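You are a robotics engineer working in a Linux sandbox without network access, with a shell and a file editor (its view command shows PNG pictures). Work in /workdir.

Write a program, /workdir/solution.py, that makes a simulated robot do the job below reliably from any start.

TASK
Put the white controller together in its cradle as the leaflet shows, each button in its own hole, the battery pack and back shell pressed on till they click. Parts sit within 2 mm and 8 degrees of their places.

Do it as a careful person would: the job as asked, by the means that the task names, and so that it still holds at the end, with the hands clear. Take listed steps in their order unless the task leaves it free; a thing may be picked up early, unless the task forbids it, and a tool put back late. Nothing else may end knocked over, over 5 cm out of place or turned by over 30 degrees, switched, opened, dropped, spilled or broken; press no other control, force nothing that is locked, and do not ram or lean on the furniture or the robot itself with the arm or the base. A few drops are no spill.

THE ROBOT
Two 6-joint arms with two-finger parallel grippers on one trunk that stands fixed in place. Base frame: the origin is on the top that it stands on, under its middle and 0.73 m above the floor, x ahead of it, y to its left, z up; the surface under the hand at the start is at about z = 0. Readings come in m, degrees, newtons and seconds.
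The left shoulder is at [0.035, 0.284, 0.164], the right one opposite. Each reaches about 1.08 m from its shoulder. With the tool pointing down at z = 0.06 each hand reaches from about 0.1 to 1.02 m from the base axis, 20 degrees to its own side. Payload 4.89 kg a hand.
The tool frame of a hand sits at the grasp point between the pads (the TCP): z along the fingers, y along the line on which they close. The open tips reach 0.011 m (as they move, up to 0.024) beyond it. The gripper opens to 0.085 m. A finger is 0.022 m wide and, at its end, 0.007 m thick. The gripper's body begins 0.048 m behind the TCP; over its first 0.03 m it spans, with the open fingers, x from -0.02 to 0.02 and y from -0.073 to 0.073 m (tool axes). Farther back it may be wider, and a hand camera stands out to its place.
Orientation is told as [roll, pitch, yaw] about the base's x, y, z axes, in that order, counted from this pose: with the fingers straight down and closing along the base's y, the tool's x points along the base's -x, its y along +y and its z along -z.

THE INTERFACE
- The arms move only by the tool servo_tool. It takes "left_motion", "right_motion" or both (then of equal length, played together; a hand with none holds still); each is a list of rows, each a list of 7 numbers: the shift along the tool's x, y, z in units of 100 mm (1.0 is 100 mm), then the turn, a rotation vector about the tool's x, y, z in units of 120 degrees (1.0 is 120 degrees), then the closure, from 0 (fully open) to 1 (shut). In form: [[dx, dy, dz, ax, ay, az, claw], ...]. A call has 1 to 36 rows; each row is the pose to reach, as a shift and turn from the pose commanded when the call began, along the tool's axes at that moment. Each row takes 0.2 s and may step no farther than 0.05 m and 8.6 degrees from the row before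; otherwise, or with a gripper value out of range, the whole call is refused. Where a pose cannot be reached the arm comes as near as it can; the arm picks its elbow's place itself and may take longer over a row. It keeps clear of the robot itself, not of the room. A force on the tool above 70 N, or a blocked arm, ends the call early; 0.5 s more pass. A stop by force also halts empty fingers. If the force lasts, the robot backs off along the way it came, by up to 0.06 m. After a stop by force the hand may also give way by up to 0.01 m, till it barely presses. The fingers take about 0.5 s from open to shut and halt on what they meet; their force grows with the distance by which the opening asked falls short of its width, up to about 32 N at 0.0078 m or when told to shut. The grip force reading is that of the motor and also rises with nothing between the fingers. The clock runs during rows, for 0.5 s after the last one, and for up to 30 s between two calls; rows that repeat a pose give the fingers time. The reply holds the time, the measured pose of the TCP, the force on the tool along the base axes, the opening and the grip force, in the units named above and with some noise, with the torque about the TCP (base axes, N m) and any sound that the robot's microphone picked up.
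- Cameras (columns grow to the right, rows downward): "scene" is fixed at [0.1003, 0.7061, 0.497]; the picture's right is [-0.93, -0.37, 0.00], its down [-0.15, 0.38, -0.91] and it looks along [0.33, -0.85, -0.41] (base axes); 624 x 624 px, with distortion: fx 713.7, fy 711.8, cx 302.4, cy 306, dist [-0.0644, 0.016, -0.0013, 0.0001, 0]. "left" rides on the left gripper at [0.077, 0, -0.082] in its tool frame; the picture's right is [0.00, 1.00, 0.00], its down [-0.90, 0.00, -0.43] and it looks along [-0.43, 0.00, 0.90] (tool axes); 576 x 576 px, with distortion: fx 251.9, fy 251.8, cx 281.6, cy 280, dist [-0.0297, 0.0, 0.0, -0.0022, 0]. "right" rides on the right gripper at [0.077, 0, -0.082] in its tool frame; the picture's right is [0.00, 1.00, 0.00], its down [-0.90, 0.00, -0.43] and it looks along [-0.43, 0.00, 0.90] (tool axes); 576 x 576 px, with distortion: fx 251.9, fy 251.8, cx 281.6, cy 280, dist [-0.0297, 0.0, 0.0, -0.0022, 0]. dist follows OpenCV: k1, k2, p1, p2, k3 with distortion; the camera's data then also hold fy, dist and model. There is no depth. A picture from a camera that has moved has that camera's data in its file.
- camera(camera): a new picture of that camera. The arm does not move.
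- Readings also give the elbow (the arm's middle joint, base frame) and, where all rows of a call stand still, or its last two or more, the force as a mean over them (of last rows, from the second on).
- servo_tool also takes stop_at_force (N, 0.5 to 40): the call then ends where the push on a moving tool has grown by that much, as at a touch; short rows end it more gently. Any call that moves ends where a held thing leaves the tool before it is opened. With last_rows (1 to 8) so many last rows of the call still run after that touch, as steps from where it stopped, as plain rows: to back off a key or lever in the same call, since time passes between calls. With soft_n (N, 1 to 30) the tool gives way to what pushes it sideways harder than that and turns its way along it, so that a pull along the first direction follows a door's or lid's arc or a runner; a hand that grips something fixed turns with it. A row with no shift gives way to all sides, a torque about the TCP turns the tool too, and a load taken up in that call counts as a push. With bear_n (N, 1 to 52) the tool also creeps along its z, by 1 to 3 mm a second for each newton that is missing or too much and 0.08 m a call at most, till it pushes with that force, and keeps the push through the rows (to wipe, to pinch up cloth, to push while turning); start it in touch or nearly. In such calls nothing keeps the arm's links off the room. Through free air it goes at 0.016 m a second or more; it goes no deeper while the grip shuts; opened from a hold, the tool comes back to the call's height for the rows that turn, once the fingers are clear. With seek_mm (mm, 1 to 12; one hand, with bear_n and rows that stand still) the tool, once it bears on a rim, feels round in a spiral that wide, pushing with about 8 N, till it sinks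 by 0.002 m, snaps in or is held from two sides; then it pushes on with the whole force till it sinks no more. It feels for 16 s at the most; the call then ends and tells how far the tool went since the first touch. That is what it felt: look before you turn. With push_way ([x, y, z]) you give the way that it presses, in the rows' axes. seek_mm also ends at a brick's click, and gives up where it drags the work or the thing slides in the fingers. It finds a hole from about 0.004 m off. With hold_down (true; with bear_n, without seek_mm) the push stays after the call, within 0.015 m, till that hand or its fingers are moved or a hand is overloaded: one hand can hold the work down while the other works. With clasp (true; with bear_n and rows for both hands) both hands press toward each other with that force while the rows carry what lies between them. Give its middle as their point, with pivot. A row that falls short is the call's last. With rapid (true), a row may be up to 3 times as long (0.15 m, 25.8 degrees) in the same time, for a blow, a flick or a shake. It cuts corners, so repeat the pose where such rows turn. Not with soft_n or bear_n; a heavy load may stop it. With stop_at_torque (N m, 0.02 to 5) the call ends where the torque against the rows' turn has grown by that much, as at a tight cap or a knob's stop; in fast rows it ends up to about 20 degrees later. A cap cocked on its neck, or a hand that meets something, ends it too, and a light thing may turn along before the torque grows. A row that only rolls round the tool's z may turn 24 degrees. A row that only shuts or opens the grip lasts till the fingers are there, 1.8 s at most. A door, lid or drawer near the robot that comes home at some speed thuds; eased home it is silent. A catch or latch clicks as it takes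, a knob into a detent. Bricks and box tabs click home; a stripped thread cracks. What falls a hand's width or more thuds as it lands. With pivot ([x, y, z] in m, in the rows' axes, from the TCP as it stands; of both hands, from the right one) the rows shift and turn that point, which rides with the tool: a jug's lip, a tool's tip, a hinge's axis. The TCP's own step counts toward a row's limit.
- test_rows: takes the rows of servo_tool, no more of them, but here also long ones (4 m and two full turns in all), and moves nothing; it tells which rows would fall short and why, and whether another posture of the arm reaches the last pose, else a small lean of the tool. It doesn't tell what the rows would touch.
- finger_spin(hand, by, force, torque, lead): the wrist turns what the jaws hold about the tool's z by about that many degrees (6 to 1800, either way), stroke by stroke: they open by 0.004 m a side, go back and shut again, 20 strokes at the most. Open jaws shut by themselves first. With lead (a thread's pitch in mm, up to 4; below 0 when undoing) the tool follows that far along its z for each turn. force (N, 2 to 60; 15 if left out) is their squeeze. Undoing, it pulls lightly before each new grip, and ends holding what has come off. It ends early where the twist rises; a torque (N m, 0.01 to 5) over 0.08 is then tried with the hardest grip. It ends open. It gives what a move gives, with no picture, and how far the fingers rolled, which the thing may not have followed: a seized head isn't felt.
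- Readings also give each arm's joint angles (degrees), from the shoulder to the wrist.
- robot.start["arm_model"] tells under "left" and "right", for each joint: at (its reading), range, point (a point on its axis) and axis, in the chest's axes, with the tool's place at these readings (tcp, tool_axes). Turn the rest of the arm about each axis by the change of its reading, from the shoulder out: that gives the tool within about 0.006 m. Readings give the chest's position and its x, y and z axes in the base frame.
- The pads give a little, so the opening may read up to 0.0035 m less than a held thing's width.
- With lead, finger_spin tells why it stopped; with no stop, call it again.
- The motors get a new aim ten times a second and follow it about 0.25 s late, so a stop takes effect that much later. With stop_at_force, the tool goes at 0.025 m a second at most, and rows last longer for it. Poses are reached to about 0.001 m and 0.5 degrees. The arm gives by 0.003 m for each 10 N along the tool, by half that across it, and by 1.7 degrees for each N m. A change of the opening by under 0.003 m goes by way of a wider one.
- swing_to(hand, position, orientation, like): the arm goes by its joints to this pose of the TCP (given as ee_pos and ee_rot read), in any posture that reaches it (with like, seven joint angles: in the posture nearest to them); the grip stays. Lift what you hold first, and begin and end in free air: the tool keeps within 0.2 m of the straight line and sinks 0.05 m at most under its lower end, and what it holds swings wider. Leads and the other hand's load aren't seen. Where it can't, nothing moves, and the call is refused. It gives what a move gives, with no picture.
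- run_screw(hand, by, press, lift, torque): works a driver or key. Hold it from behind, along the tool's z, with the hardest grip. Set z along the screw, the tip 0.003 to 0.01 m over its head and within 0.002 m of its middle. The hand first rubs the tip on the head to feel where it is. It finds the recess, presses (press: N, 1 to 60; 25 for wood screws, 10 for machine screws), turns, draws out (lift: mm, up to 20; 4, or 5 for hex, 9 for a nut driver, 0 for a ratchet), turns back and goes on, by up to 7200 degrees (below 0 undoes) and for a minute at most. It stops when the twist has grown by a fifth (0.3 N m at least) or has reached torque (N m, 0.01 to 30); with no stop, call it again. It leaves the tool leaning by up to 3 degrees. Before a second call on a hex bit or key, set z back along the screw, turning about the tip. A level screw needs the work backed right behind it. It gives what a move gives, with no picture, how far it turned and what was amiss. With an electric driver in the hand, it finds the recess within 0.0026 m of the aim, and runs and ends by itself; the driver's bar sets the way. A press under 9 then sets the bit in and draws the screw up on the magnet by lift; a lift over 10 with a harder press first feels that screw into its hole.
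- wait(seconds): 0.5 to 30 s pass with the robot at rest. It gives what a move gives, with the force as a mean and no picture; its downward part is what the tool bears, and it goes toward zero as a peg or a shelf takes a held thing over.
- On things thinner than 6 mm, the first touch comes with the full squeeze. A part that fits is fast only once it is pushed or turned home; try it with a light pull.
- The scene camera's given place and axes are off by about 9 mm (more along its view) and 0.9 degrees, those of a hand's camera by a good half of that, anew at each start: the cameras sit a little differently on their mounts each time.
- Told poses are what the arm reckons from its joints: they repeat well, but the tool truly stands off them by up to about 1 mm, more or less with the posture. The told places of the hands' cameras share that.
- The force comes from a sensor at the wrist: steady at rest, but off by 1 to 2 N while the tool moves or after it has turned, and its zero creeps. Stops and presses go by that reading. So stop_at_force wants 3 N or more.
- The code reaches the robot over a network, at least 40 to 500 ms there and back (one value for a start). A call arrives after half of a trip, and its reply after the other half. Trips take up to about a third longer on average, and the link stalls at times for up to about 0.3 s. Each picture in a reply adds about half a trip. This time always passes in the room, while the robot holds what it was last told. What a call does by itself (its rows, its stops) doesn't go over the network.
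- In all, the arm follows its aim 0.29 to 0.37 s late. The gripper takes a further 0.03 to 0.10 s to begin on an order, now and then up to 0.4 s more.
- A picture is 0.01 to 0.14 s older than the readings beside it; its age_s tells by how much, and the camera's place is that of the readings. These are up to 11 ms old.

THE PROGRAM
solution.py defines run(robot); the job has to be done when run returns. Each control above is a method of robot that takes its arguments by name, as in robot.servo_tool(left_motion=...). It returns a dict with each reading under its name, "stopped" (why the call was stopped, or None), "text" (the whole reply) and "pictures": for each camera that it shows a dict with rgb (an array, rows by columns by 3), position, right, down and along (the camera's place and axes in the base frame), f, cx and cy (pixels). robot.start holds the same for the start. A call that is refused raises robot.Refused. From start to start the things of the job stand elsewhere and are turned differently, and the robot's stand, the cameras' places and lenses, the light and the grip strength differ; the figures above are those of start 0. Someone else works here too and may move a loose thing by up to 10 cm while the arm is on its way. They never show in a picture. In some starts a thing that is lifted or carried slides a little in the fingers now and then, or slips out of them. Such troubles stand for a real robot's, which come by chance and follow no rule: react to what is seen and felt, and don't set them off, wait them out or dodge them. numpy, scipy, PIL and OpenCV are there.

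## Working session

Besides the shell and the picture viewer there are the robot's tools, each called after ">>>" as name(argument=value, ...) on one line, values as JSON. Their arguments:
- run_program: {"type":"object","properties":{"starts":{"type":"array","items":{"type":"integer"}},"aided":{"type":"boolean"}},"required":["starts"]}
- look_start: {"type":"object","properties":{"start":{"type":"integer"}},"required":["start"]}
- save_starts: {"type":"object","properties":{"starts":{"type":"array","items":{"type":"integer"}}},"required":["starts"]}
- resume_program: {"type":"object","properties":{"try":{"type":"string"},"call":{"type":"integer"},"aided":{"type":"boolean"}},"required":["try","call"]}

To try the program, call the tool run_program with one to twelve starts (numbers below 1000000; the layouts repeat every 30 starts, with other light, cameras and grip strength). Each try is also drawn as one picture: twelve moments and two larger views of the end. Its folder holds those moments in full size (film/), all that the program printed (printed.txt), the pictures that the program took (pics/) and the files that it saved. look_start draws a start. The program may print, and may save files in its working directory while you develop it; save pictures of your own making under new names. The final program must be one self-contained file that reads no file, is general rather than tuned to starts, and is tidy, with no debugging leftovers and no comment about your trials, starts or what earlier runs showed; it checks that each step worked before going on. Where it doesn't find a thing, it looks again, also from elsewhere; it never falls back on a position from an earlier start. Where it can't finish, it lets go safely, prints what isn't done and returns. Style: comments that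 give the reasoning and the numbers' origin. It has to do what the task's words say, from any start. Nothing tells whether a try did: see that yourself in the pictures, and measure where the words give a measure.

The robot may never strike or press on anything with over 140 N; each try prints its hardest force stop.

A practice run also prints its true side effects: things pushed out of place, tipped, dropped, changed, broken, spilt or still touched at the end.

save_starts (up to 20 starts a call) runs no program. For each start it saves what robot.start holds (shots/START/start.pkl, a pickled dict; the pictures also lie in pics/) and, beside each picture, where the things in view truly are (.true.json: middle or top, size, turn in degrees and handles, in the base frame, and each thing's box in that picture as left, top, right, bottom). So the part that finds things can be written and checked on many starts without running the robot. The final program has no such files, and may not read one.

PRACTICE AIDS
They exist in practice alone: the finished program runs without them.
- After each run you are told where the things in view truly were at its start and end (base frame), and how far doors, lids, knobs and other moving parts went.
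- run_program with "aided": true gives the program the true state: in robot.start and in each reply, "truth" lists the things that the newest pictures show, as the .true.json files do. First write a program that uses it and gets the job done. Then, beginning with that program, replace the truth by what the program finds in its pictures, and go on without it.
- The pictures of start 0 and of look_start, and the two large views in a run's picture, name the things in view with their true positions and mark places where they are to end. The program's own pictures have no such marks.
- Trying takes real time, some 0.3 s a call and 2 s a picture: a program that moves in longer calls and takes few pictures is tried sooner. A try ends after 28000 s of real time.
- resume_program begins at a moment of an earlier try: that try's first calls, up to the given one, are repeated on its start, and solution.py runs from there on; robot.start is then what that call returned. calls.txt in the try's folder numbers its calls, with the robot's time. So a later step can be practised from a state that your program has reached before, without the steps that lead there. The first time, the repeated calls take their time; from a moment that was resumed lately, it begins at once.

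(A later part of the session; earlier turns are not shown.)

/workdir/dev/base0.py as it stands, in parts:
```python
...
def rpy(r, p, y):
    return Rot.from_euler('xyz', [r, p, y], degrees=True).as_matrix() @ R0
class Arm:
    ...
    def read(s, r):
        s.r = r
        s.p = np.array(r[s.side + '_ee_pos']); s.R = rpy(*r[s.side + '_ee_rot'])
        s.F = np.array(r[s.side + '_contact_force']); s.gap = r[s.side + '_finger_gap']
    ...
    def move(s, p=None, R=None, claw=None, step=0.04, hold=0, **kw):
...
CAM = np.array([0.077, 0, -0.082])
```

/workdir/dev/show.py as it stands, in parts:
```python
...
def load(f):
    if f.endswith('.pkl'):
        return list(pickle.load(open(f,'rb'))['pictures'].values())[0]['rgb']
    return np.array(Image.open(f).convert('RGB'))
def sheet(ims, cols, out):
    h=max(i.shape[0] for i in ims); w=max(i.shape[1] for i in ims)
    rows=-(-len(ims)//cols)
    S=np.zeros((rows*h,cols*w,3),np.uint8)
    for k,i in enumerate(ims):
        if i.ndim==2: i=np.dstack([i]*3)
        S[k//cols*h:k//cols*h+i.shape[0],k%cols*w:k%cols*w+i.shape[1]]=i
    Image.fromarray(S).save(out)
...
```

View /workdir/v/a.png

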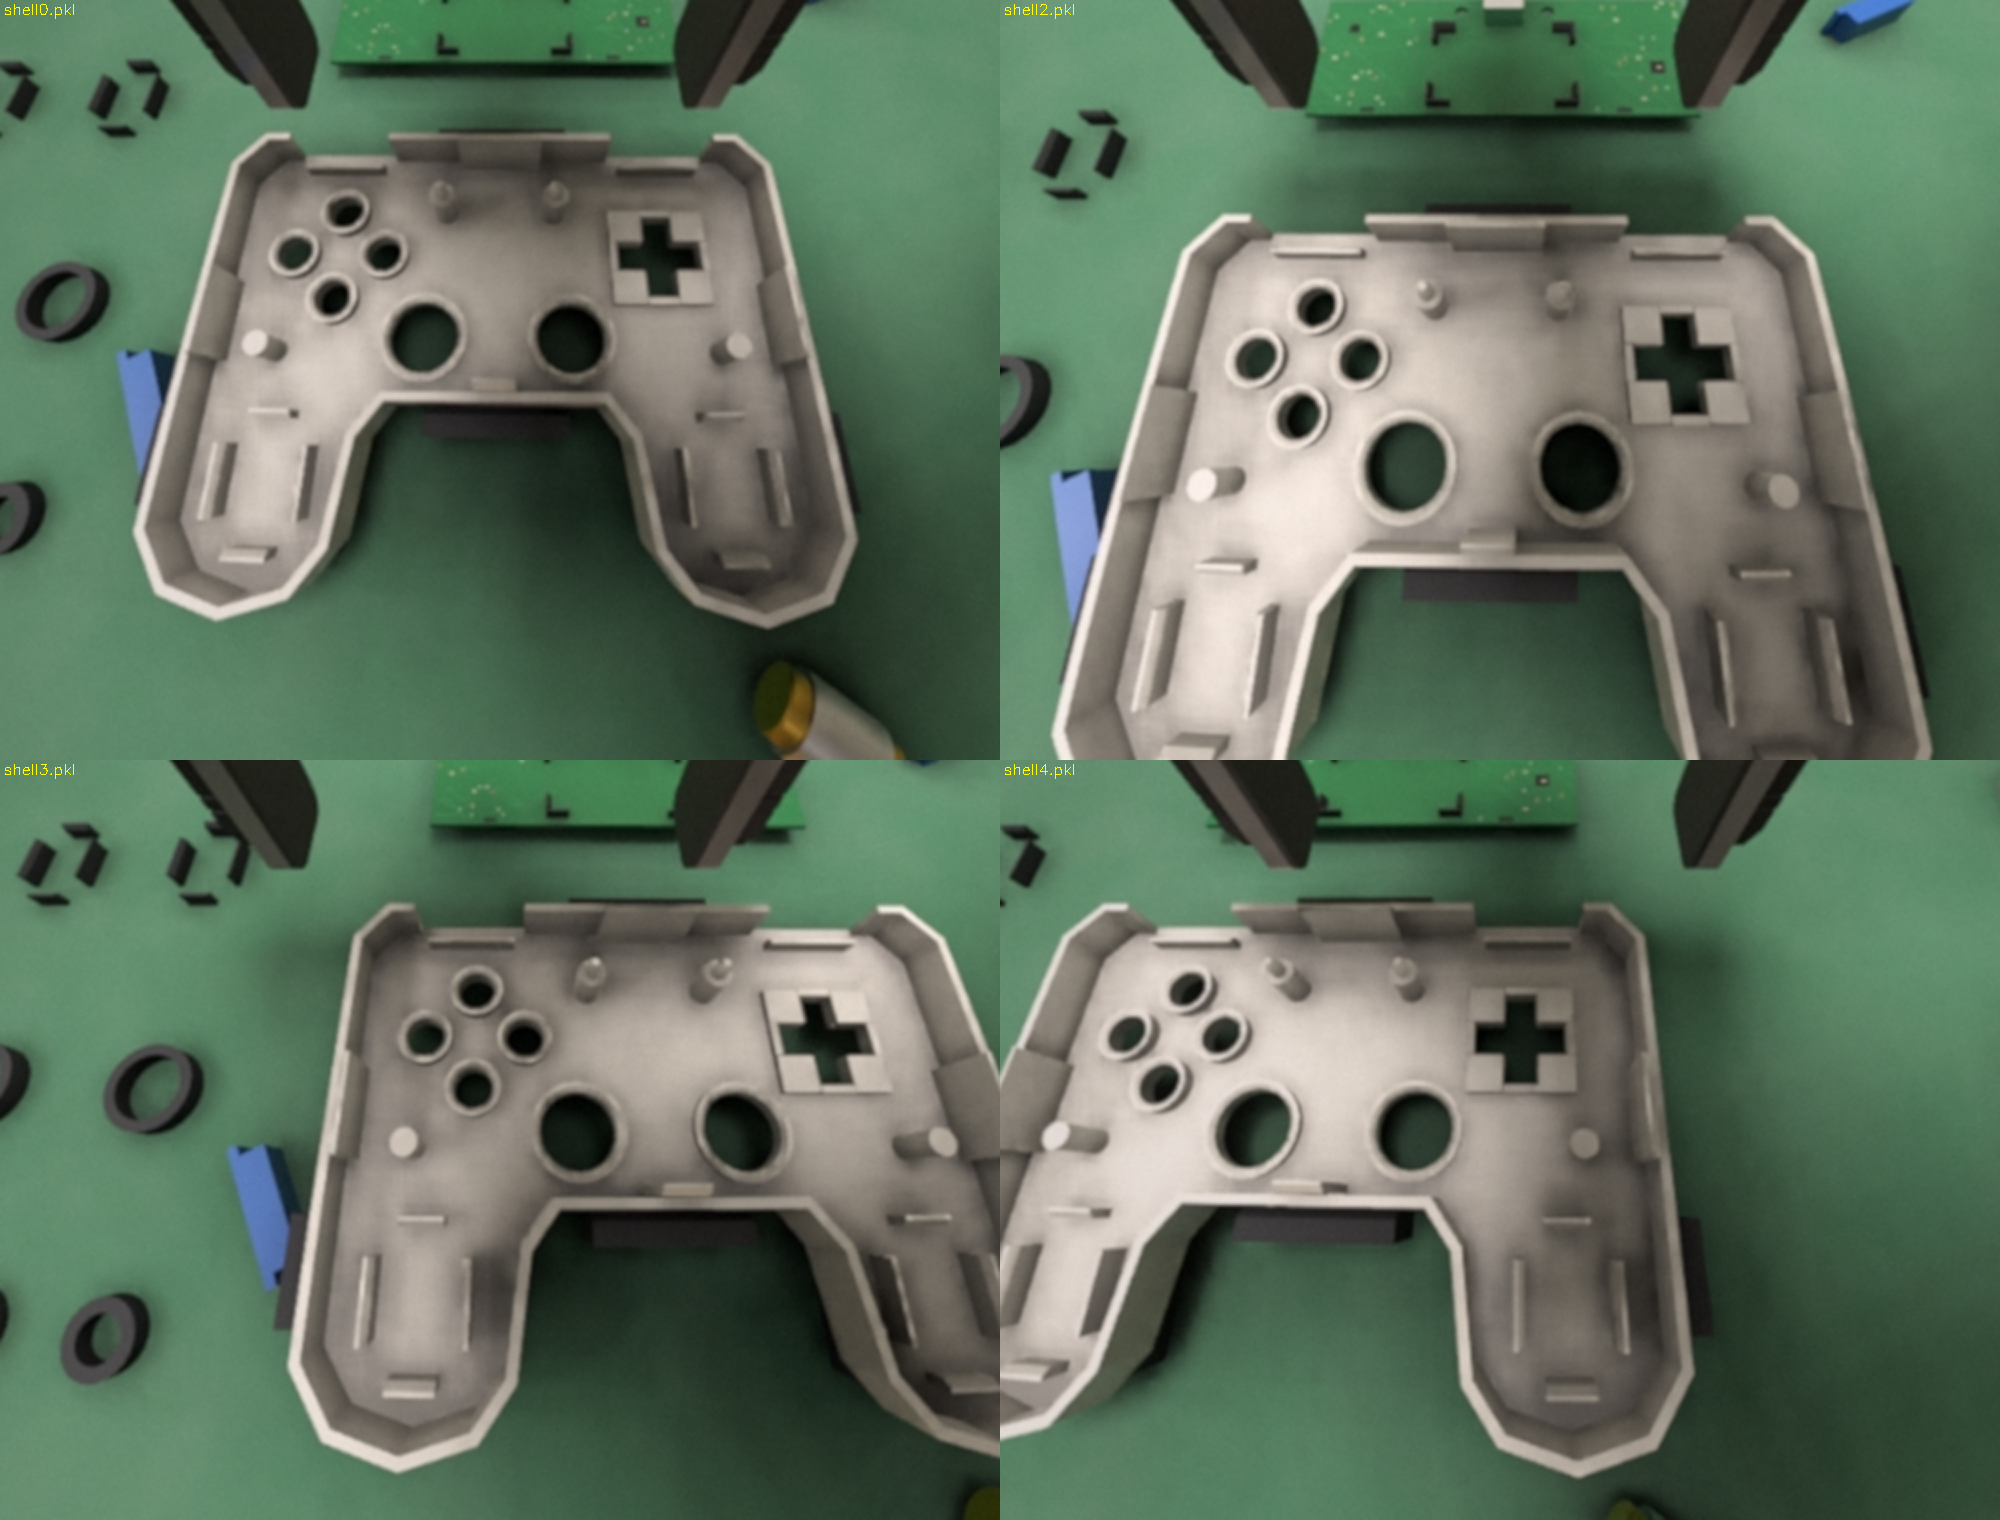

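View /workdir/v/b.png

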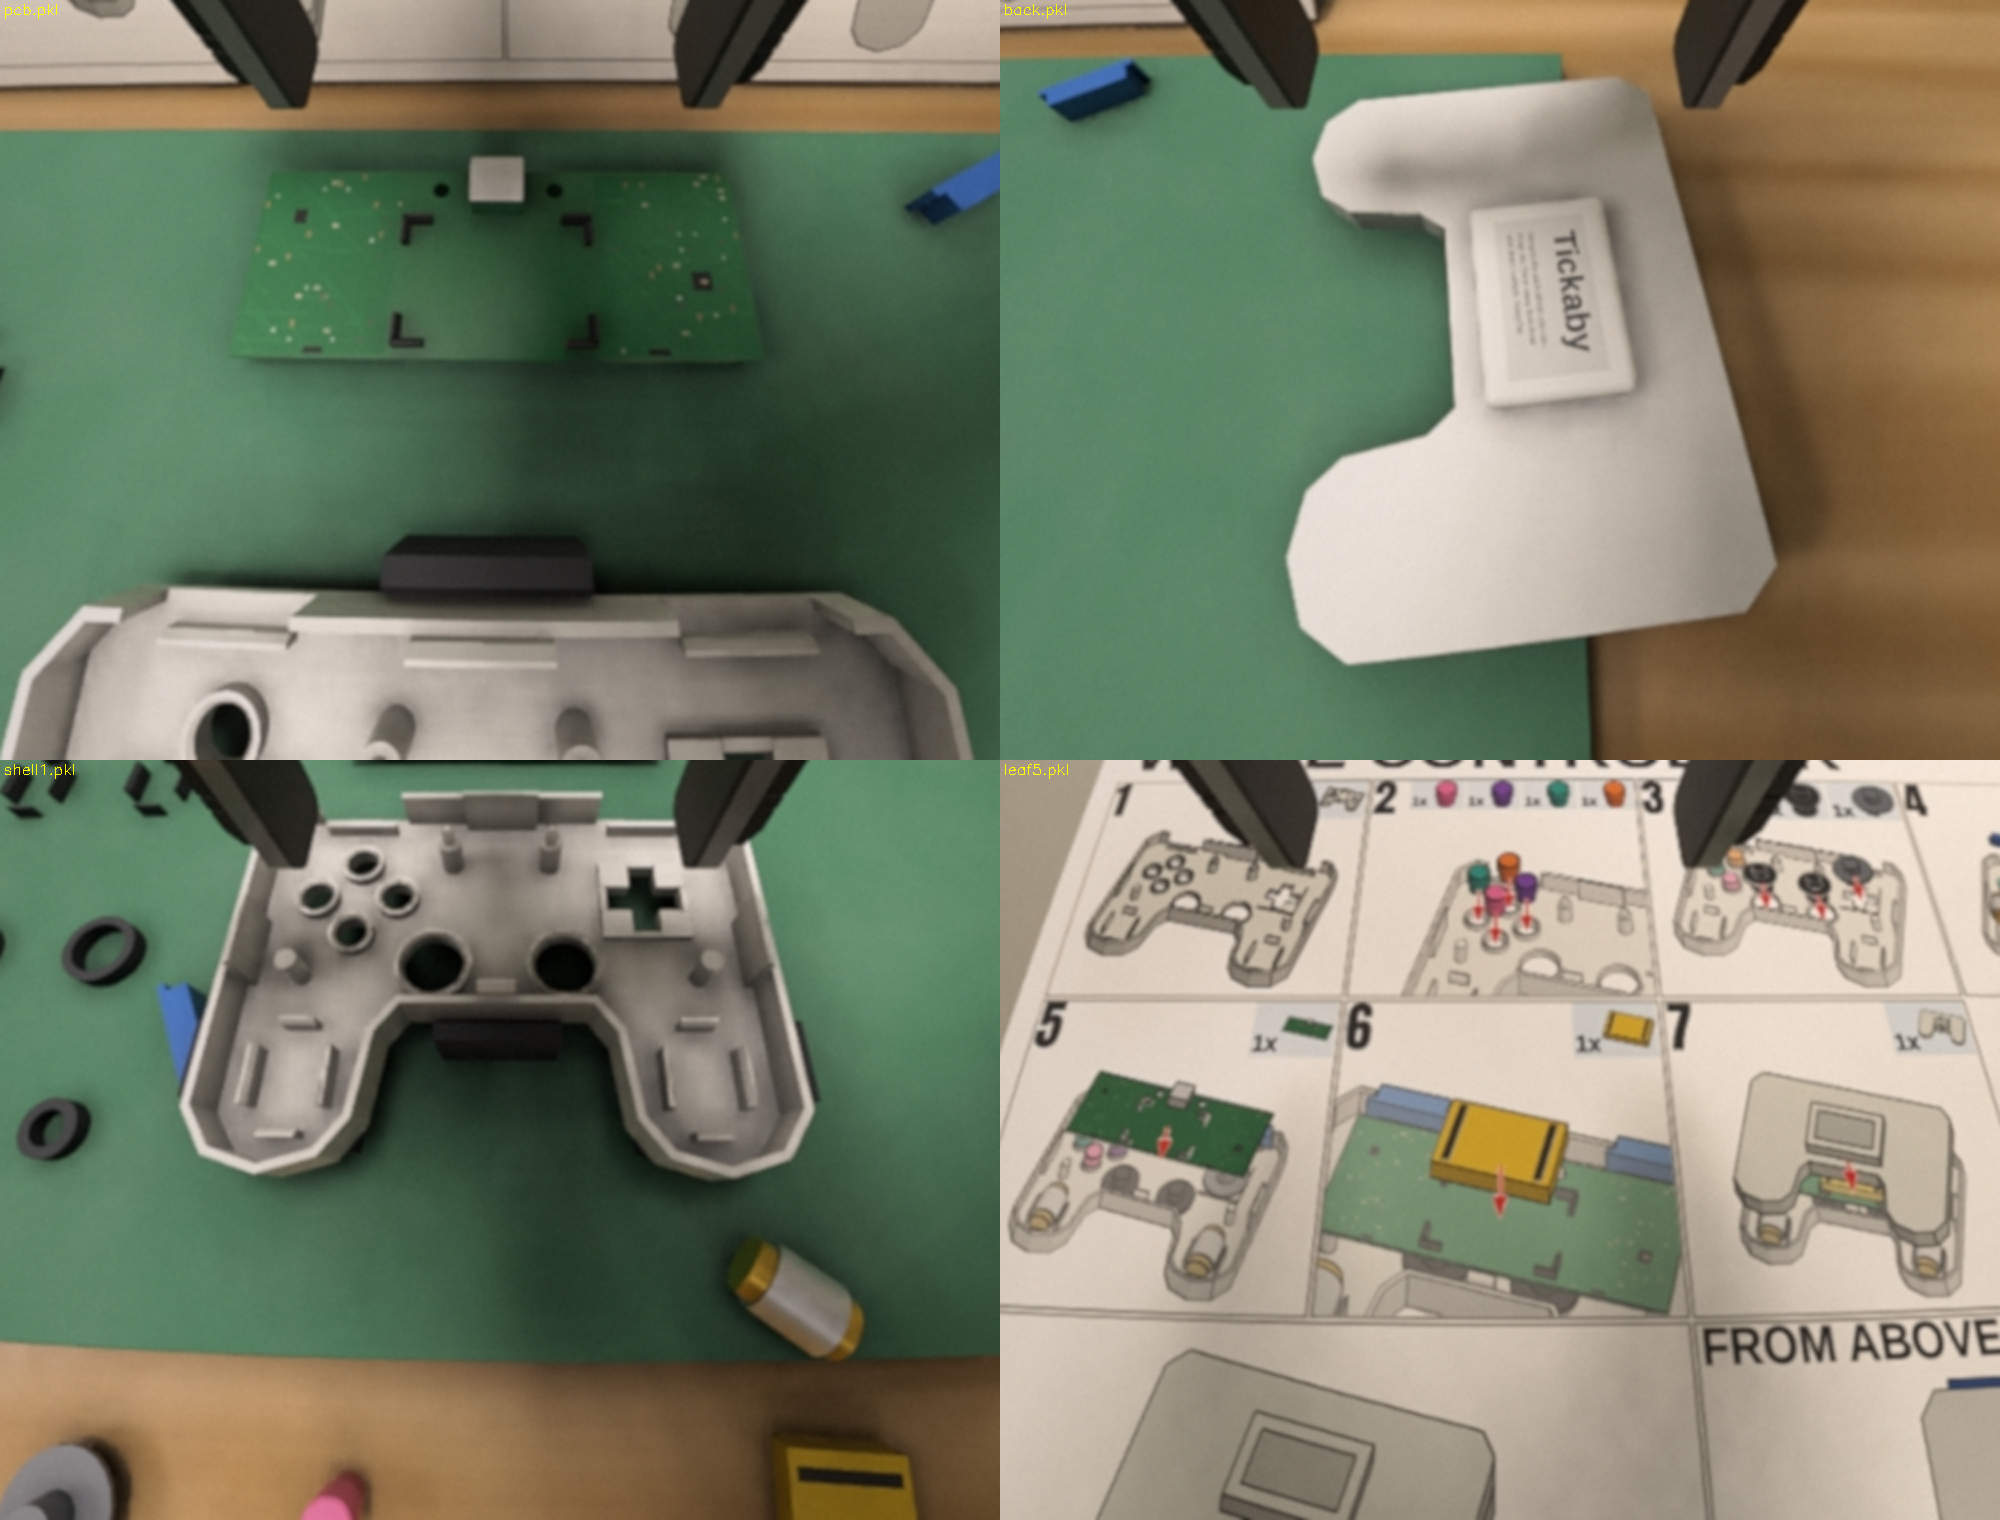

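View /workdir/runs/002_start0/film.png

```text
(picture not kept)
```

```bash
cd /workdir && cat > dev/leafs.py <<'EOF'
import pickle, json, numpy as np, cv2, sys
sys.path.insert(0,'dev')
from show import sheet
def proj(p,X):
    Rm=np.array([p['right'],p['down'],p['along']]); c=(X-p['position'])@Rm.T
    x,y=c[...,0]/c[...,2],c[...,1]/c[...,2]; k1,k2,p1,p2,k3=p['dist']; r=x*x+y*y; d=1+k1*r+k2*r*r
    return np.stack([p['f']*(x*d+2*p1*x*y+p2*(r+2*x*x))+p['cx'],p['fy']*(y*d+p1*(r+2*y*y)+2*p2*x*y)+p['cy']],-1)
ims=[]
for i in range(20):
    d=pickle.load(open(f'shots/{i}/start.pkl','rb'))
    print(i, d['left_ee_pos'], d['left_ee_rot'], d['right_ee_pos'], d['right_ee_rot'], d['chest position'], d['arm_model']['left']['point'][0], [ (round(d['pictures'][c]['f']),d['pictures'][c]['cx'],d['pictures'][c]['cy'],d['pictures'][c]['dist'].tolist(), d['pictures'][c]['rgb'].shape[0], d['pictures'][c]['model']) for c in ['left']], np.round(d['pictures']['left']['position']-d['left_ee_pos'],4),d['pictures']['left']['along'], np.round(d['pictures']['right']['position']-d['right_ee_pos'],4), d['pictures']['right']['f'])
    T=[t for t in json.load(open(f'shots/{i}/pics/000_scene.true.json'))['things'] if 'leaf' in t['name']]
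    if not T: continue
    c=np.array(T[0]['centre']); u,v=np.meshgrid(np.linspace(0.12,-0.1,330),np.linspace(0.30,0.16,210))
    X=np.array([c[0]-0.095,c[1],0])+u[...,None]*np.array([0,1,0])+v[...,None]*np.array([.5,0,.866])
    m=proj(d['pictures']['scene'],X).astype(np.float32)
    ims.append(cv2.remap(d['pictures']['scene']['rgb'],m[...,0],m[...,1],cv2.INTER_CUBIC))
sheet(ims,5,'v/a.png')
ims=[pickle.load(open(f'shots/{i}/start.pkl','rb'))['pictures']['right']['rgb'] for i in range(1,13)]
sheet([cv2.resize(i,None,fx=.7,fy=.7,interpolation=cv2.INTER_AREA) for i in ims],4,'v/b.png')
EOF
python3 dev/leafs.py
```

```text
0 [0.5254, 0.1969, 0.3645] [0.0, 0.0, 0.1] [0.5649, -0.3831, 0.3622] [-0.1, 0.0, -0.1] [0.0002, 0.0, 0.1642] [0.06, 0.42, 0.0] [(252, 281.6, 280.0, [-0.0297, 0.0, 0.0, -0.0022, 0.0], 576, 'radial')] [-0.0769  0.0011  0.0816] [ 4.295e-01  3.000e-04 -9.030e-01] [-0.0777  0.0004  0.0807] 251.9
1 [0.4752, 0.2981, 0.3388] [0.0, 0.0, 0.0] [0.5562, -0.0739, 0.344] [0.2, 0.0, -0.1] [0.0, -0.0002, 0.1639] [0.06, 0.42, 0.0] [(252, 281.6, 280.0, [-0.0297, 0.0, 0.0, -0.0022, 0.0], 576, 'radial')] [-0.0764 -0.0017  0.0819] [ 4.306e-01  3.000e-04 -9.026e-01] [-0.0757 -0.0003  0.0809] 251.9
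2 [0.5767, 0.3014, 0.3146] [0.0, 0.0, 0.1] [0.5483, -0.1198, 0.3168] [0.0, 0.1, -0.1] [0.0001, -0.0001, 0.164] [0.06, 0.42, 0.0] [(252, 281.6, 280.0, [-0.0297, 0.0, 0.0, -0.0022, 0.0], 576, 'radial')] [-0.0775  0.0018  0.0818] [ 4.302e-01  3.000e-04 -9.027e-01] [-0.0789 -0.0001  0.08  ] 251.9
3 [0.5419, 0.3567, 0.2988] [0.0, 0.0, 0.0] [0.544, -0.137, 0.3164] [0.0, 0.0, 0.0] [-0.0, -0.0002, 0.1638] [0.06, 0.42, 0.0] [(252, 281.6, 280.0, [-0.0297, 0.0, 0.0, -0.0022, 0.0], 576, 'radial')] [-0.0756  0.0014  0.0814] [ 4.292e-01 -9.000e-04 -9.032e-01] [-0.0776  0.0011  0.0808] 251.9
4 [0.4326, 0.4154, 0.2802] [-0.1, 0.0, 0.0] [0.4747, -0.0111, 0.352] [0.1, 0.0, 0.0] [-0.0001, -0.0, 0.164] [0.06, 0.42, 0.0] [(252, 281.6, 280.0, [-0.0297, 0.0, 0.0, -0.0022, 0.0], 576, 'radial')] [-0.0763  0.0019  0.0817] [ 0.4306 -0.0011 -0.9026] [-0.0778  0.0002  0.0805] 251.9
5 [0.6377, 0.4908, 0.267] [-0.1, 0.0, 0.0] [0.5588, -0.0511, 0.2685] [0.0, 0.0, 0.0] [-0.0001, -0.0, 0.1638] [0.06, 0.42, 0.0] [(252, 281.6, 280.0, [-0.0297, 0.0, 0.0, -0.0022, 0.0], 576, 'radial')] [-0.078  -0.0011  0.0817] [ 0.4307 -0.0021 -0.9025] [-0.0763 -0.001   0.0808] 251.9
6 [0.5836, 0.4022, 0.3173] [0.0, 0.0, 0.0] [0.6249, -0.1838, 0.2854] [0.0, -0.1, 0.0] [0.0001, -0.0001, 0.164] [0.06, 0.42, 0.0] [(252, 281.6, 280.0, [-0.0297, 0.0, 0.0, -0.0022, 0.0], 576, 'radial')] [-0.0774 -0.0016  0.0818] [ 4.306e-01  3.000e-04 -9.025e-01] [-0.0763 -0.0004  0.0808] 251.9
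7 [0.4732, 0.5483, 0.3615] [-0.1, 0.1, -0.1] [0.3869, 0.0341, 0.3749] [0.0, 0.0, 0.0] [-0.0, 0.0, 0.1639] [0.06, 0.42, 0.0] [(252, 281.6, 280.0, [-0.0297, 0.0, 0.0, -0.0022, 0.0], 576, 'radial')] [-0.075  -0.0005  0.082 ] [ 0.4277 -0.0028 -0.9039] [-0.0764  0.0009  0.0808] 251.9
8 [0.5377, 0.1598, 0.3062] [0.0, 0.0, 0.0] [0.5873, -0.3615, 0.355] [-0.2, 0.0, 0.0] [-0.0003, -0.0001, 0.1641] [0.06, 0.42, 0.0] [(252, 281.6, 280.0, [-0.0297, 0.0, 0.0, -0.0022, 0.0], 576, 'radial')] [-0.0777 -0.0019  0.0819] [ 0.4303 -0.0012 -0.9027] [-0.076  -0.0004  0.0809] 251.9
9 [0.6574, 0.2496, 0.2728] [0.0, 0.0, 0.0] [0.5016, -0.2517, 0.3319] [0.0, 0.0, 0.0] [-0.0001, -0.0002, 0.1639] [0.06, 0.42, 0.0] [(252, 281.6, 280.0, [-0.0297, 0.0, 0.0, -0.0022, 0.0], 576, 'radial')] [-0.0753  0.0004  0.0817] [ 4.308e-01 -6.000e-04 -9.024e-01] [-0.0768  0.001   0.0809] 251.9
10 [0.5919, 0.1869, 0.2815] [0.0, 0.0, 0.0] [0.6007, -0.4562, 0.2879] [0.0, -0.1, 0.0] [0.0, -0.0, 0.1639] [0.06, 0.42, 0.0] [(252, 281.6, 280.0, [-0.0297, 0.0, 0.0, -0.0022, 0.0], 576, 'radial')] [-0.0763  0.0012  0.0817] [ 4.296e-01  7.000e-04 -9.030e-01] [-0.0776  0.0004  0.081 ] 251.9
11 [0.5872, 0.2759, 0.3523] [0.0, 0.1, 0.1] [0.5401, -0.1522, 0.3476] [0.0, 0.0, 0.0] [-0.0001, -0.0001, 0.164] [0.06, 0.42, 0.0] [(252, 281.6, 280.0, [-0.0297, 0.0, 0.0, -0.0022, 0.0], 576, 'radial')] [-0.0756  0.0013  0.0819] [ 4.280e-01  4.000e-04 -9.038e-01] [-0.0775  0.0011  0.0809] 251.9
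12 [0.5392, 0.1543, 0.3641] [0.0, 0.0, 0.0] [0.5026, -0.2499, 0.2884] [0.0, 0.0, 0.0] [0.0002, 0.0, 0.164] [0.06, 0.42, 0.0] [(252, 281.6, 280.0, [-0.0297, 0.0, 0.0, -0.0022, 0.0], 576, 'radial')] [-0.0784 -0.0011  0.0816] [ 0.43   -0.0016 -0.9029] [-0.0768 -0.001   0.0808] 251.9
13 [0.4994, 0.3328, 0.3669] [0.0, 0.0, 0.0] [0.5593, -0.0391, 0.3425] [0.0, 0.1, 0.0] [0.0001, -0.0, 0.164] [0.06, 0.42, 0.0] [(252, 281.6, 280.0, [-0.0297, 0.0, 0.0, -0.0022, 0.0], 576, 'radial')] [-0.0755  0.0007  0.0817] [ 4.307e-01 -1.000e-04 -9.025e-01] [-0.0772  0.0007  0.0809] 251.9
14 [0.4942, 0.3825, 0.2867] [0.0, 0.0, 0.0] [0.5594, -0.0419, 0.3543] [0.0, 0.0, 0.0] [-0.0001, 0.0002, 0.1638] [0.06, 0.42, 0.0] [(252, 281.6, 280.0, [-0.0297, 0.0, 0.0, -0.0022, 0.0], 576, 'radial')] [-0.0779 -0.0002  0.0817] [ 4.294e-01  4.000e-04 -9.031e-01] [-0.0767 -0.0007  0.0812] 251.9
15 [0.4757, 0.2972, 0.2926] [0.0, 0.0, 0.0] [0.558, -0.058, 0.3467] [0.0, 0.0, 0.0] [0.0, -0.0001, 0.1641] [0.06, 0.42, 0.0] [(252, 281.6, 280.0, [-0.0297, 0.0, 0.0, -0.0022, 0.0], 576, 'radial')] [-0.0787 -0.0017  0.0811] [ 0.4306 -0.0016 -0.9025] [-0.0762 -0.0004  0.081 ] 251.9
16 [0.5118, 0.2295, 0.3476] [-0.1, 0.0, 0.0] [0.5326, -0.1751, 0.2746] [0.0, 0.0, 0.0] [-0.0002, 0.0001, 0.1641] [0.06, 0.42, 0.0] [(252, 281.6, 280.0, [-0.0297, 0.0, 0.0, -0.0022, 0.0], 576, 'radial')] [-0.0769  0.0019  0.0819] [ 4.322e-01 -4.000e-04 -9.017e-01] [-0.0775  0.0004  0.0804] 251.9
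17 [0.4875, 0.2786, 0.3128] [-0.1, -0.1, 0.0] [0.5464, -0.1276, 0.3366] [-0.1, 0.0, -0.1] [0.0001, -0.0002, 0.164] [0.06, 0.42, 0.0] [(252, 281.6, 280.0, [-0.0297, 0.0, 0.0, -0.0022, 0.0], 576, 'radial')] [-0.0766 -0.0017  0.082 ] [ 0.4335 -0.0014 -0.9012] [-0.076   0.0005  0.0806] 251.9
18 [0.534, 0.4678, 0.3606] [0.0, -0.1, 0.0] [0.557, -0.0667, 0.3328] [0.0, 0.0, 0.0] [0.0, -0.0, 0.1642] [0.06, 0.42, 0.0] [(252, 281.6, 280.0, [-0.0297, 0.0, 0.0, -0.0022, 0.0], 576, 'radial')] [-0.0781  0.0005  0.0814] [ 4.324e-01 -5.000e-04 -9.017e-01] [-0.0771 -0.0006  0.0809] 251.9
19 [0.5632, 0.1979, 0.2746] [0.0, 0.0, 0.0] [0.5338, -0.1721, 0.3449] [0.1, 0.0, 0.0] [-0.0, 0.0002, 0.1639] [0.06, 0.42, 0.0] [(252, 281.6, 280.0, [-0.0297, 0.0, 0.0, -0.0022, 0.0], 576, 'radial')] [-0.0765  0.0014  0.0815] [ 4.313e-01 -1.000e-04 -9.022e-01] [-0.0777  0.0002  0.0811] 251.9
```

View /workdir/v/a.png

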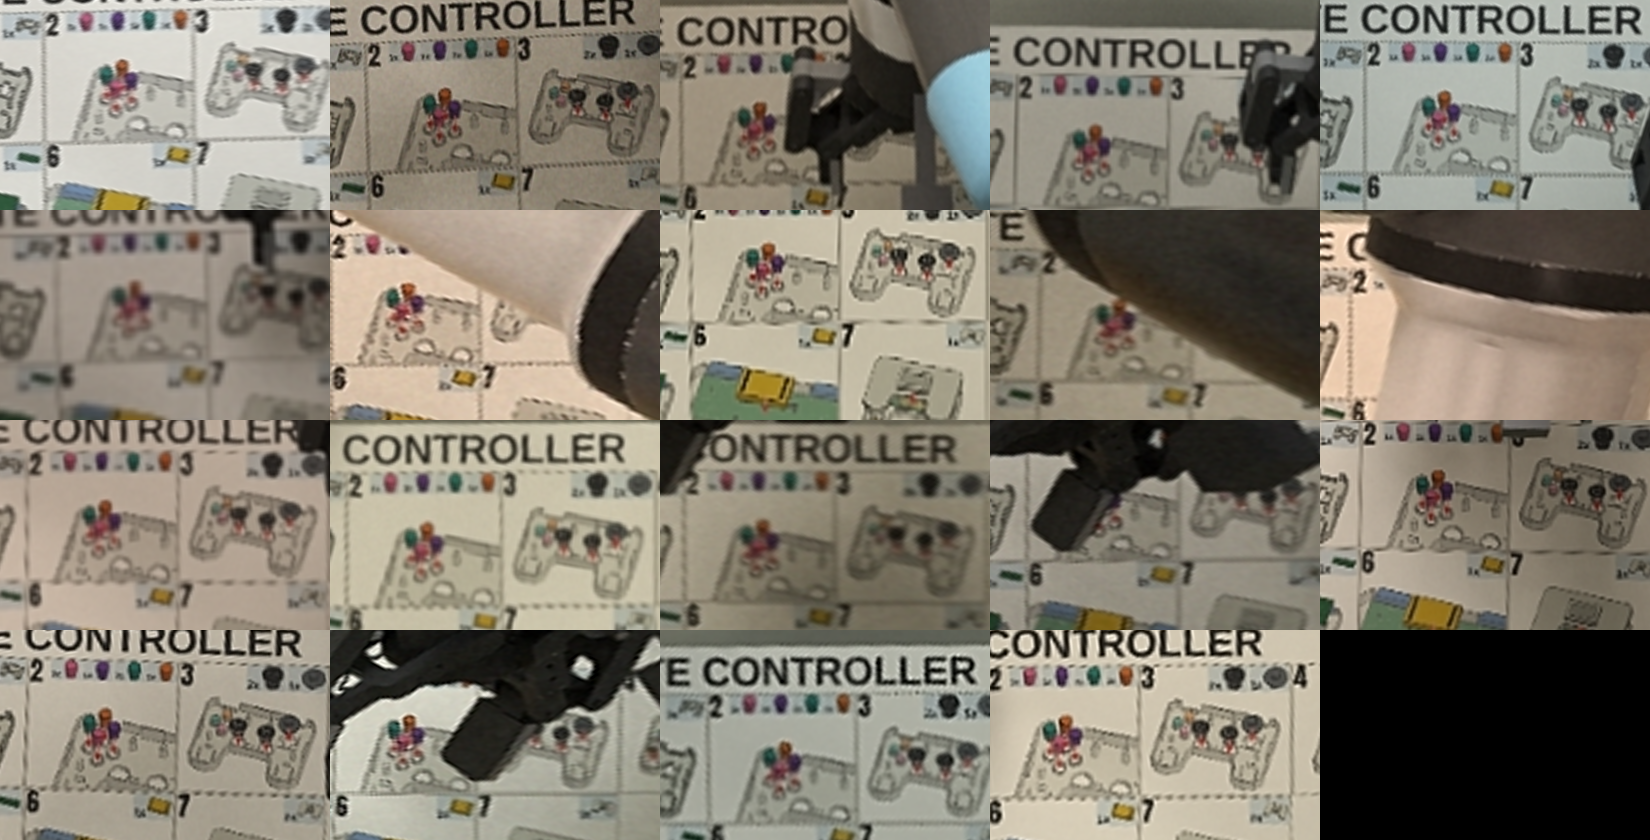

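View /workdir/v/b.png

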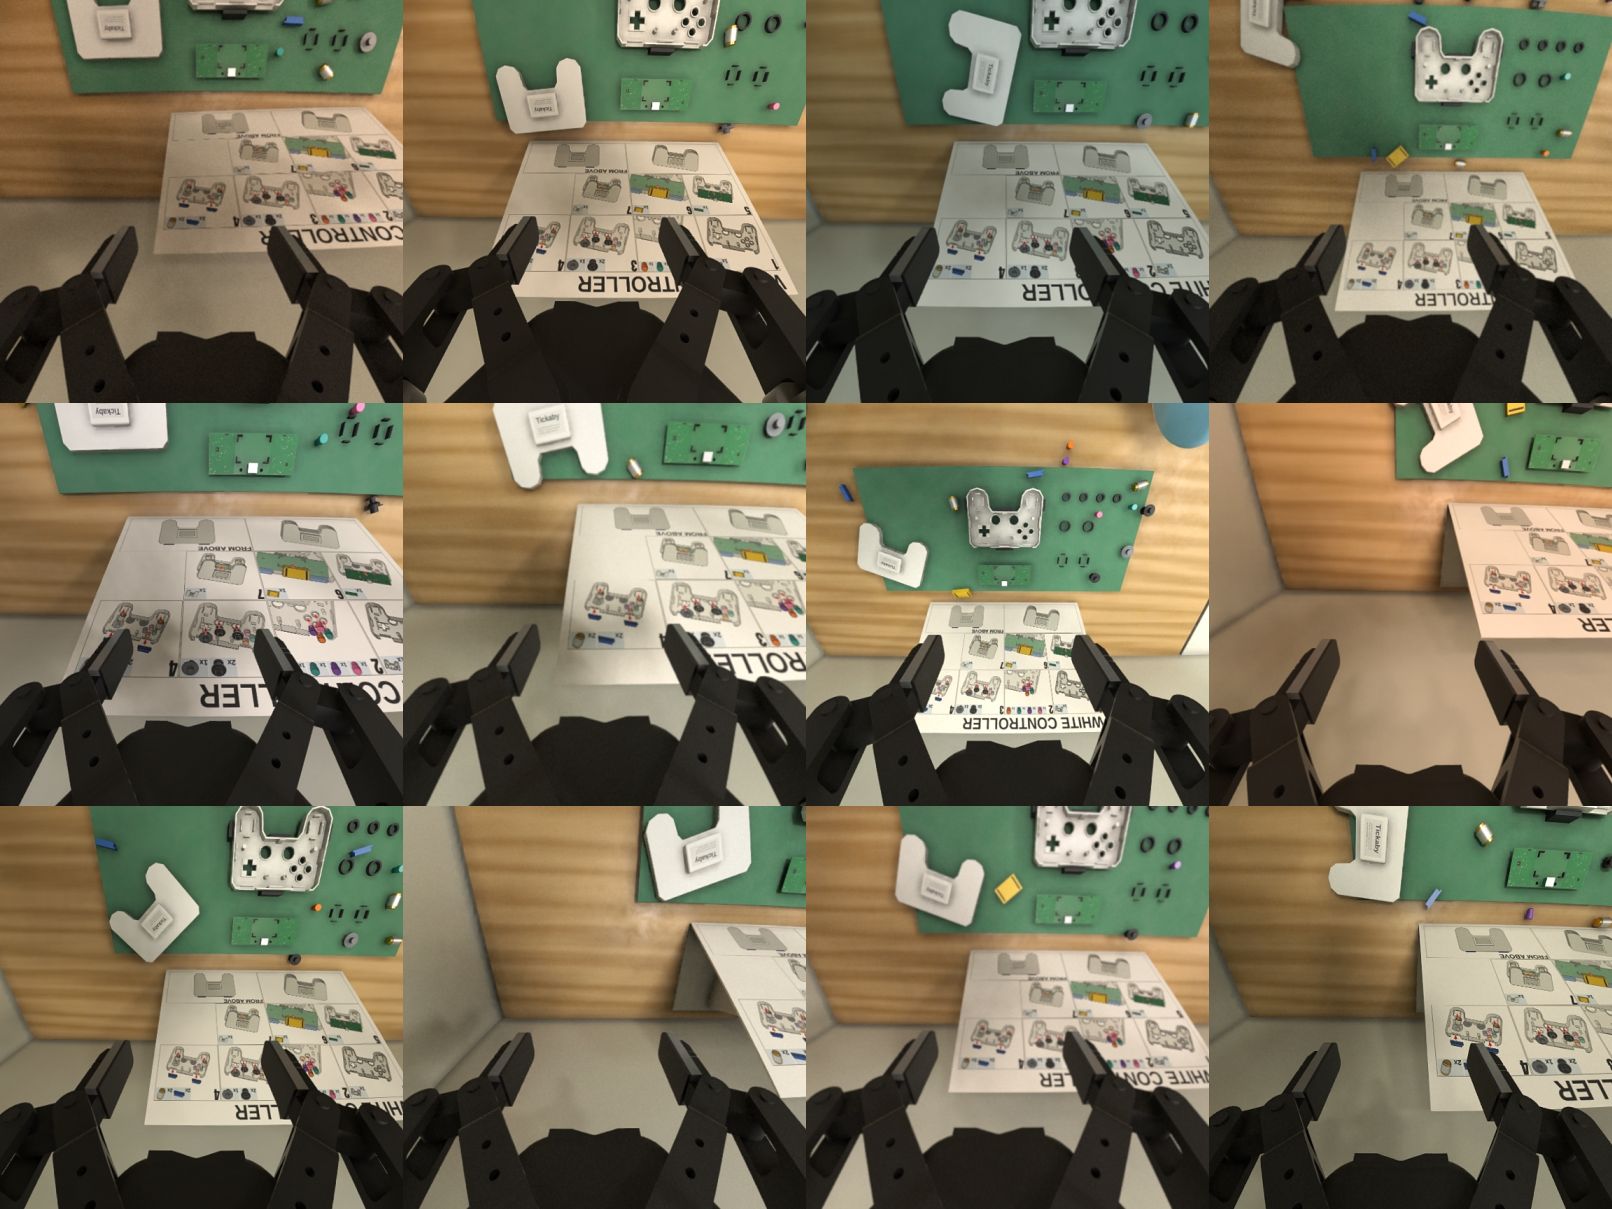

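```bash
cd /workdir && python3 -c "
import pickle,cv2,numpy as np,glob,sys
sys.path.insert(0,'dev')
from base0 import *
for i in range(20):
    d=pickle.load(open(f'shots/{i}/start.pkl','rb')); o=[]
    for c in ['left','right']:
        g=cv2.cvtColor(d['pictures'][c]['rgb'],cv2.COLOR_RGB2GRAY).astype(np.float32)[300:]
        m=np.hypot(cv2.Sobel(g,-1,1,0),cv2.Sobel(g,-1,0,1))/8; k=np.ones((9,9),np.uint8); rg=cv2.dilate(g,k)-cv2.erode(g,k)
        s=(cv2.dilate(m,k)/(rg+1))[rg>70]
        o.append(round(float(np.median(s)),2)); o.append(round(float((g-cv2.blur(g,(7,7)))[-30:,260:320].std()),1)); o.append(d['pictures'][c]['rgb'].mean((0,1)).round())
    print(i,o)
for f in sorted(glob.glob('runs/002_start0/*.pkl')):
    r=pickle.load(open(f,'rb')); p=r['pictures']['right']
    if 'right_ee_pos' not in r: print(r.keys()); break
    R=rpy(*r['right_ee_rot']); print(np.round(R.T@(p['position']-r['right_ee_pos'])*1000,2), np.round(R.T@p['along'],4))
"
cat dev/base0.py > solution.py; cat >> solution.py <<'EOF'
def snap(A, name):
    r = A.robot.camera(camera=A.side)
    r['ee'] = (A.p, A.R, A.gap); r['cmd'] = (A.cp, A.cR); r['last'] = {k: v for k, v in A.r.items() if k != 'pictures'}
    pickle.dump(r, open(name + '.pkl', 'wb'))
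    return r
def aim(target, dist, yaw, lean, off=15):
    R = rpy(0, -lean, yaw)
    d = R @ np.array([-np.sin(np.radians(off)), 0, np.cos(np.radians(off))])
    return np.array(target) - d * dist - R @ CAM, R
def run(robot):
    L, R = Arm(robot, 'left'), Arm(robot, 'right')
    pcb = np.array([t for t in robot.start['truth'] if t['name'] == 'circuit board'][0]['centre'])
    S = np.array([pcb[0] - 0.125, pcb[1], 0.04])
    L.move([0.35, 0.5, 0.35], rpy(0,0,0))
    R.move([0.35, -0.5, 0.35], rpy(0,0,0))
    for A, sg in ((R, -1), (L, 1)):
        A.move([0.3, S[1], 0.3])
        k = 0
        for yaw, lean, dist, dy in [(0,0,.25,0),(0,0,.15,0),(0,-15,.14,0),(0,25,.12,0),(0,25,.11,.04),(0,25,.11,-.04),(0,0,.135,.045),(0,0,.135,-.045),(45,0,.15,0),(90,0,.15,0),(90,25,.14,0),(135,0,.15,0),(-45,0,.15,0),(-90,0,.15,0),(-90,25,.14,0),(-135,0,.15,0),(-170*sg if sg>0 else -140,0,.15,0)]:
            A.move(*aim(S + [0, dy, 0], dist, yaw, lean), hold=2) if abs(yaw) != 45 or yaw > 0 else (A.move(*aim(S, .17, 45, 0)), A.move(*aim(S, dist, yaw, lean), hold=2))
            snap(A, '%s_%02d' % (A.side, k)); k += 1
        A.move([0.3, S[1], 0.2], rpy(0,0,-80)); A.move([0.3, S[1], 0.2], rpy(0,0,0))
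        A.move([0.35, 0.5 * sg, 0.35], rpy(0,0,0))
    L.move([0.42, 0.42, 0.05])
    for c in [0, .2, .4, .5, .6, .7, .8, .85, .9, .95, 1]:
        L.move([0.42, 0.42, 0.032], claw=c, hold=4)
        snap(L, 'claw%03d' % (c * 100))
        L.move([0.42, 0.42, 0.005], step=0.001, stop_at_force=4)
        r = robot.wait(seconds=0.5); L.read(r); print('TOUCH', c, L.gap, L.p, L.F, r['left_gripper_force'])
        L.move([0.42, 0.42, 0.032])
EOF
```

```text
0 [0.45, 1.5, array([140., 130., 109.]), 0.35, 0.9, array([123., 115.,  96.])]
1 [0.39, 0.8, array([103.,  96.,  78.]), 0.38, 2.1, array([107.,  95.,  73.])]
2 [0.47, 1.9, array([121., 112.,  87.]), 0.47, 1.6, array([114., 107.,  82.])]
3 [0.34, 1.1, array([115., 112.,  94.]), 0.42, 0.7, array([93., 99., 83.])]
4 [0.47, 0.8, array([123., 119.,  93.]), 0.35, 2.2, array([104., 104.,  80.])]
5 [0.4, 0.7, array([123., 113.,  92.]), 0.46, 0.8, array([118., 116.,  99.])]
6 [0.38, 1.5, array([119., 121., 104.]), 0.36, 1.5, array([133., 127., 104.])]
7 [0.37, 0.9, array([112., 105.,  86.]), 0.47, 1.2, array([138., 132., 102.])]
8 [0.43, 1.0, array([124., 114.,  89.]), 0.43, 0.8, array([143., 120.,  90.])]
9 [0.47, 1.1, array([120., 109.,  83.]), 0.47, 0.7, array([112., 110.,  86.])]
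10 [0.42, 1.1, array([115., 105.,  82.]), 0.44, 1.6, array([122., 112.,  90.])]
11 [0.4, 0.7, array([128., 122., 102.]), 0.33, 1.3, array([124., 119.,  96.])]
12 [0.48, 0.9, array([93., 88., 68.]), 0.48, 1.3, array([112., 108.,  84.])]
13 [0.4, 1.9, array([120., 116.,  92.]), 0.33, 1.1, array([113., 111.,  86.])]
14 [0.36, 1.2, array([138., 128., 101.]), 0.46, 2.1, array([108., 105.,  87.])]
15 [0.41, 1.0, array([147., 139., 110.]), 0.33, 1.8, array([128., 123., 100.])]
16 [0.46, 2.2, array([118., 111.,  87.]), 0.32, 0.8, array([112., 105.,  83.])]
17 [0.42, 1.1, array([153., 146., 116.]), 0.48, 0.9, array([117., 112.,  89.])]
18 [0.42, 0.9, array([119., 112.,  90.]), 0.44, 1.5, array([101., 101.,  81.])]
19 [0.43, 0.8, array([114., 112.,  88.]), 0.32, 1.5, array([120., 117.,  92.])]
dict_keys(['stopped', 'text', 'taken', 'truth', 'pictures'])
```

>>> run_program(starts=[9], aided=true)

```text
start 9: the program ran to its end; ended at 246 s after 136 calls; force stops 0; side effects: none; picture: runs/003_start9/film.png
truly, at the start (base frame, m): orange button middle [0.401, -0.019, 0.023], turned -103.0 degrees; teal button middle [0.331, 0.124, 0.023], turned 77.0 degrees; pink button middle [0.243, 0.202, 0.023], turned -179.0 degrees; thumb stick middle [0.226, 0.144, 0.028], turned 35.0 degrees; thumb stick middle [0.505, -0.034, 0.014], turned -10.0 degrees; cross pad middle [0.461, 0.076, 0.023], turned -32.0 degrees; rumble motor middle [0.384, 0.14, 0.023], turned -94.0 degrees; rumble motor middle [0.459, 0.173, 0.023], turned -180.0 degrees; shoulder key middle [0.307, 0.042, 0.02], turned -72.0 degrees; shoulder key middle [0.304, -0.412, 0.02], turned 77.0 degrees; circuit board middle [0.447, -0.115, 0.029], turned -90.0 degrees; battery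 pack middle [0.219, -0.211, 0.019], turned 0.0 degrees; back shell middle [0.421, -0.34, 0.026], turned -47.0 degrees; controller leaflet middle [0.63, -0.115, 0.133], turned -90.0 degrees; front shell middle [0.316, -0.115, 0.041], turned -90.0 degrees; green work board middle [0.355, -0.115, 0.019], turned -90.0 degrees
truly, at the end (base frame, m): orange button middle [0.401, -0.019, 0.023], turned -103.0 degrees; teal button middle [0.331, 0.124, 0.023], turned 77.0 degrees; purple button middle [0.206, -0.133, 0.009], turned 29.0 degrees; pink button middle [0.243, 0.202, 0.023], turned -179.0 degrees; thumb stick middle [0.226, 0.144, 0.028], turned 35.0 degrees; thumb stick middle [0.505, -0.034, 0.014], turned -10.0 degrees; cross pad middle [0.461, 0.076, 0.023], turned -32.0 degrees; rumble motor middle [0.384, 0.14, 0.023], turned -94.0 degrees; rumble motor middle [0.459, 0.173, 0.023], turned -180.0 degrees; shoulder key middle [0.307, 0.042, 0.02], turned -72.0 degrees; shoulder key middle [0.304, -0.412, 0.02], turned 77.0 degrees; circuit board middle [0.447, -0.115, 0.029], turned -90.0 degrees; battery pack middle [0.219, -0.211, 0.019], turned 0.0 degrees; back shell middle [0.421, -0.34, 0.026], turned -47.0 degrees
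   2.36 -11.62] F [-0.2 -0.5  0.1] gap 0.0173 stop None [] [-9.5, 9.3, 0.0, 123.6, 132.1, 96.0, -21.2]
left t=204.4 real 1.1 p [0.5245 0.3876 0.0745] err [104.5 -32.4  42.5] [  5.58   2.46 -11.63] F [ 0.1 -0.6 -0.4] gap 0.0125 stop None [] [-9.5, 9.4, 0.0, 123.5, 132.0, 96.0, -21.1]
left t=211.0 real 3.5 p [0.5244 0.3902 0.0483] err [104.4 -29.8  43.3] [  5.58   2.46 -11.63] F [ 0.3 -0.1  0.3] gap 0.0125 stop None [] [-9.8, 12.4, 0.0, 125.1, 136.6, 96.0, -21.4]
TOUCH 0.85 0.0125 [0.5244 0.3902 0.0484] [0.4 0.  0.2] 0.1
left t=213.2 real 0.8 p [0.5247 0.3878 0.0742] err [104.7 -32.2  42.2] [  5.58   2.46 -11.63] F [-0.7 -0.2 -0.2] gap 0.0125 stop None [] [-9.5, 9.4, 0.0, 123.5, 132.1, 96.0, -21.1]
left t=215.2 real 1.2 p [0.5247 0.3878 0.0742] err [104.7 -32.2  42.2] [  5.58   2.46 -11.63] F [-0.3  0.4 -0.2] gap 0.0089 stop None [] [-9.5, 9.4, 0.0, 123.5, 132.0, 96.0, -21.1]
left t=221.7 real 3.5 p [0.5241 0.3903 0.0483] err [104.1 -29.7  43.3] [  5.58   2.46 -11.63] F [0.7 0.  0.3] gap 0.0089 stop None [] [-9.8, 12.3, 0.0, 125.1, 136.6, 96.0, -21.5]
TOUCH 0.9 0.0089 [0.5242 0.3904 0.0473] [0.9 0.6 0.2] 0.1
left t=224.0 real 1.3 p [0.5246 0.3872 0.0745] err [104.6 -32.8  42.5] [  5.67   2.35 -11.63] F [0.4 0.4 0.6] gap 0.0089 stop None [] [-9.4, 9.4, 0.0, 123.5, 132.0, 96.1, -21.1]
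left t=226.2 real 1.2 p [0.5247 0.3872 0.0745] err [104.7 -32.8  42.5] [  5.58   2.46 -11.63] F [-0.1  0.6 -0.2] gap 0.0036 stop None [] [-9.4, 9.4, 0.0, 123.4, 132.0, 96.0, -21.1]
left t=232.8 real 4.3 p [0.5242 0.3898 0.0482] err [104.2 -30.2  43.2] [  5.58   2.46 -11.63] F [-0.8 -0.9  0.1] gap 0.0036 stop None [] [-9.8, 12.3, 0.0, 125.1, 136.6, 96.0, -21.4]
TOUCH 0.95 0.0036 [0.524  0.3898 0.0472] [-0.2 -0.4 -0.1] 0.1
left t=235.1 real 0.8 p [0.5249 0.388  0.0745] err [104.9 -32.   42.5] [  5.57   2.36 -11.62] F [ 0.2 -0.3  0.6] gap 0.0036 stop None [] [-9.5, 9.4, 0.0, 123.5, 132.0, 96.0, -21.2]
left t=236.9 real 2.2 p [0.525  0.3881 0.0743] err [105.  -31.9  42.3] [  5.58   2.46 -11.63] F [-0.1 -0.3  0.4] gap 0.0 stop None [] [-9.5, 9.4, 0.0, 123.4, 132.0, 96.0, -21.2]
left t=243.6 real 4.4 p [0.524  0.3902 0.0478] err [104.  -29.8  42.8] [  5.58   2.46 -11.63] F [ 0.2  0.4 -0.1] gap 0.0 stop None [] [-9.8, 12.3, 0.0, 125.2, 136.7, 96.0, -21.5]
TOUCH 1 0.0 [0.5241 0.3902 0.0479] [ 0.1  0.3 -0.4] 22.0
left t=245.8 real 0.8 p [0.5253 0.3876 0.0744] err [105.3 -32.4  42.4] [  5.57   2.36 -11.62] F [ 0.   0.4 -0.1] gap 0.0 stop None [] [-9.5, 9.4, 0.0, 123.4, 132.0, 96.0, -21.1]
```

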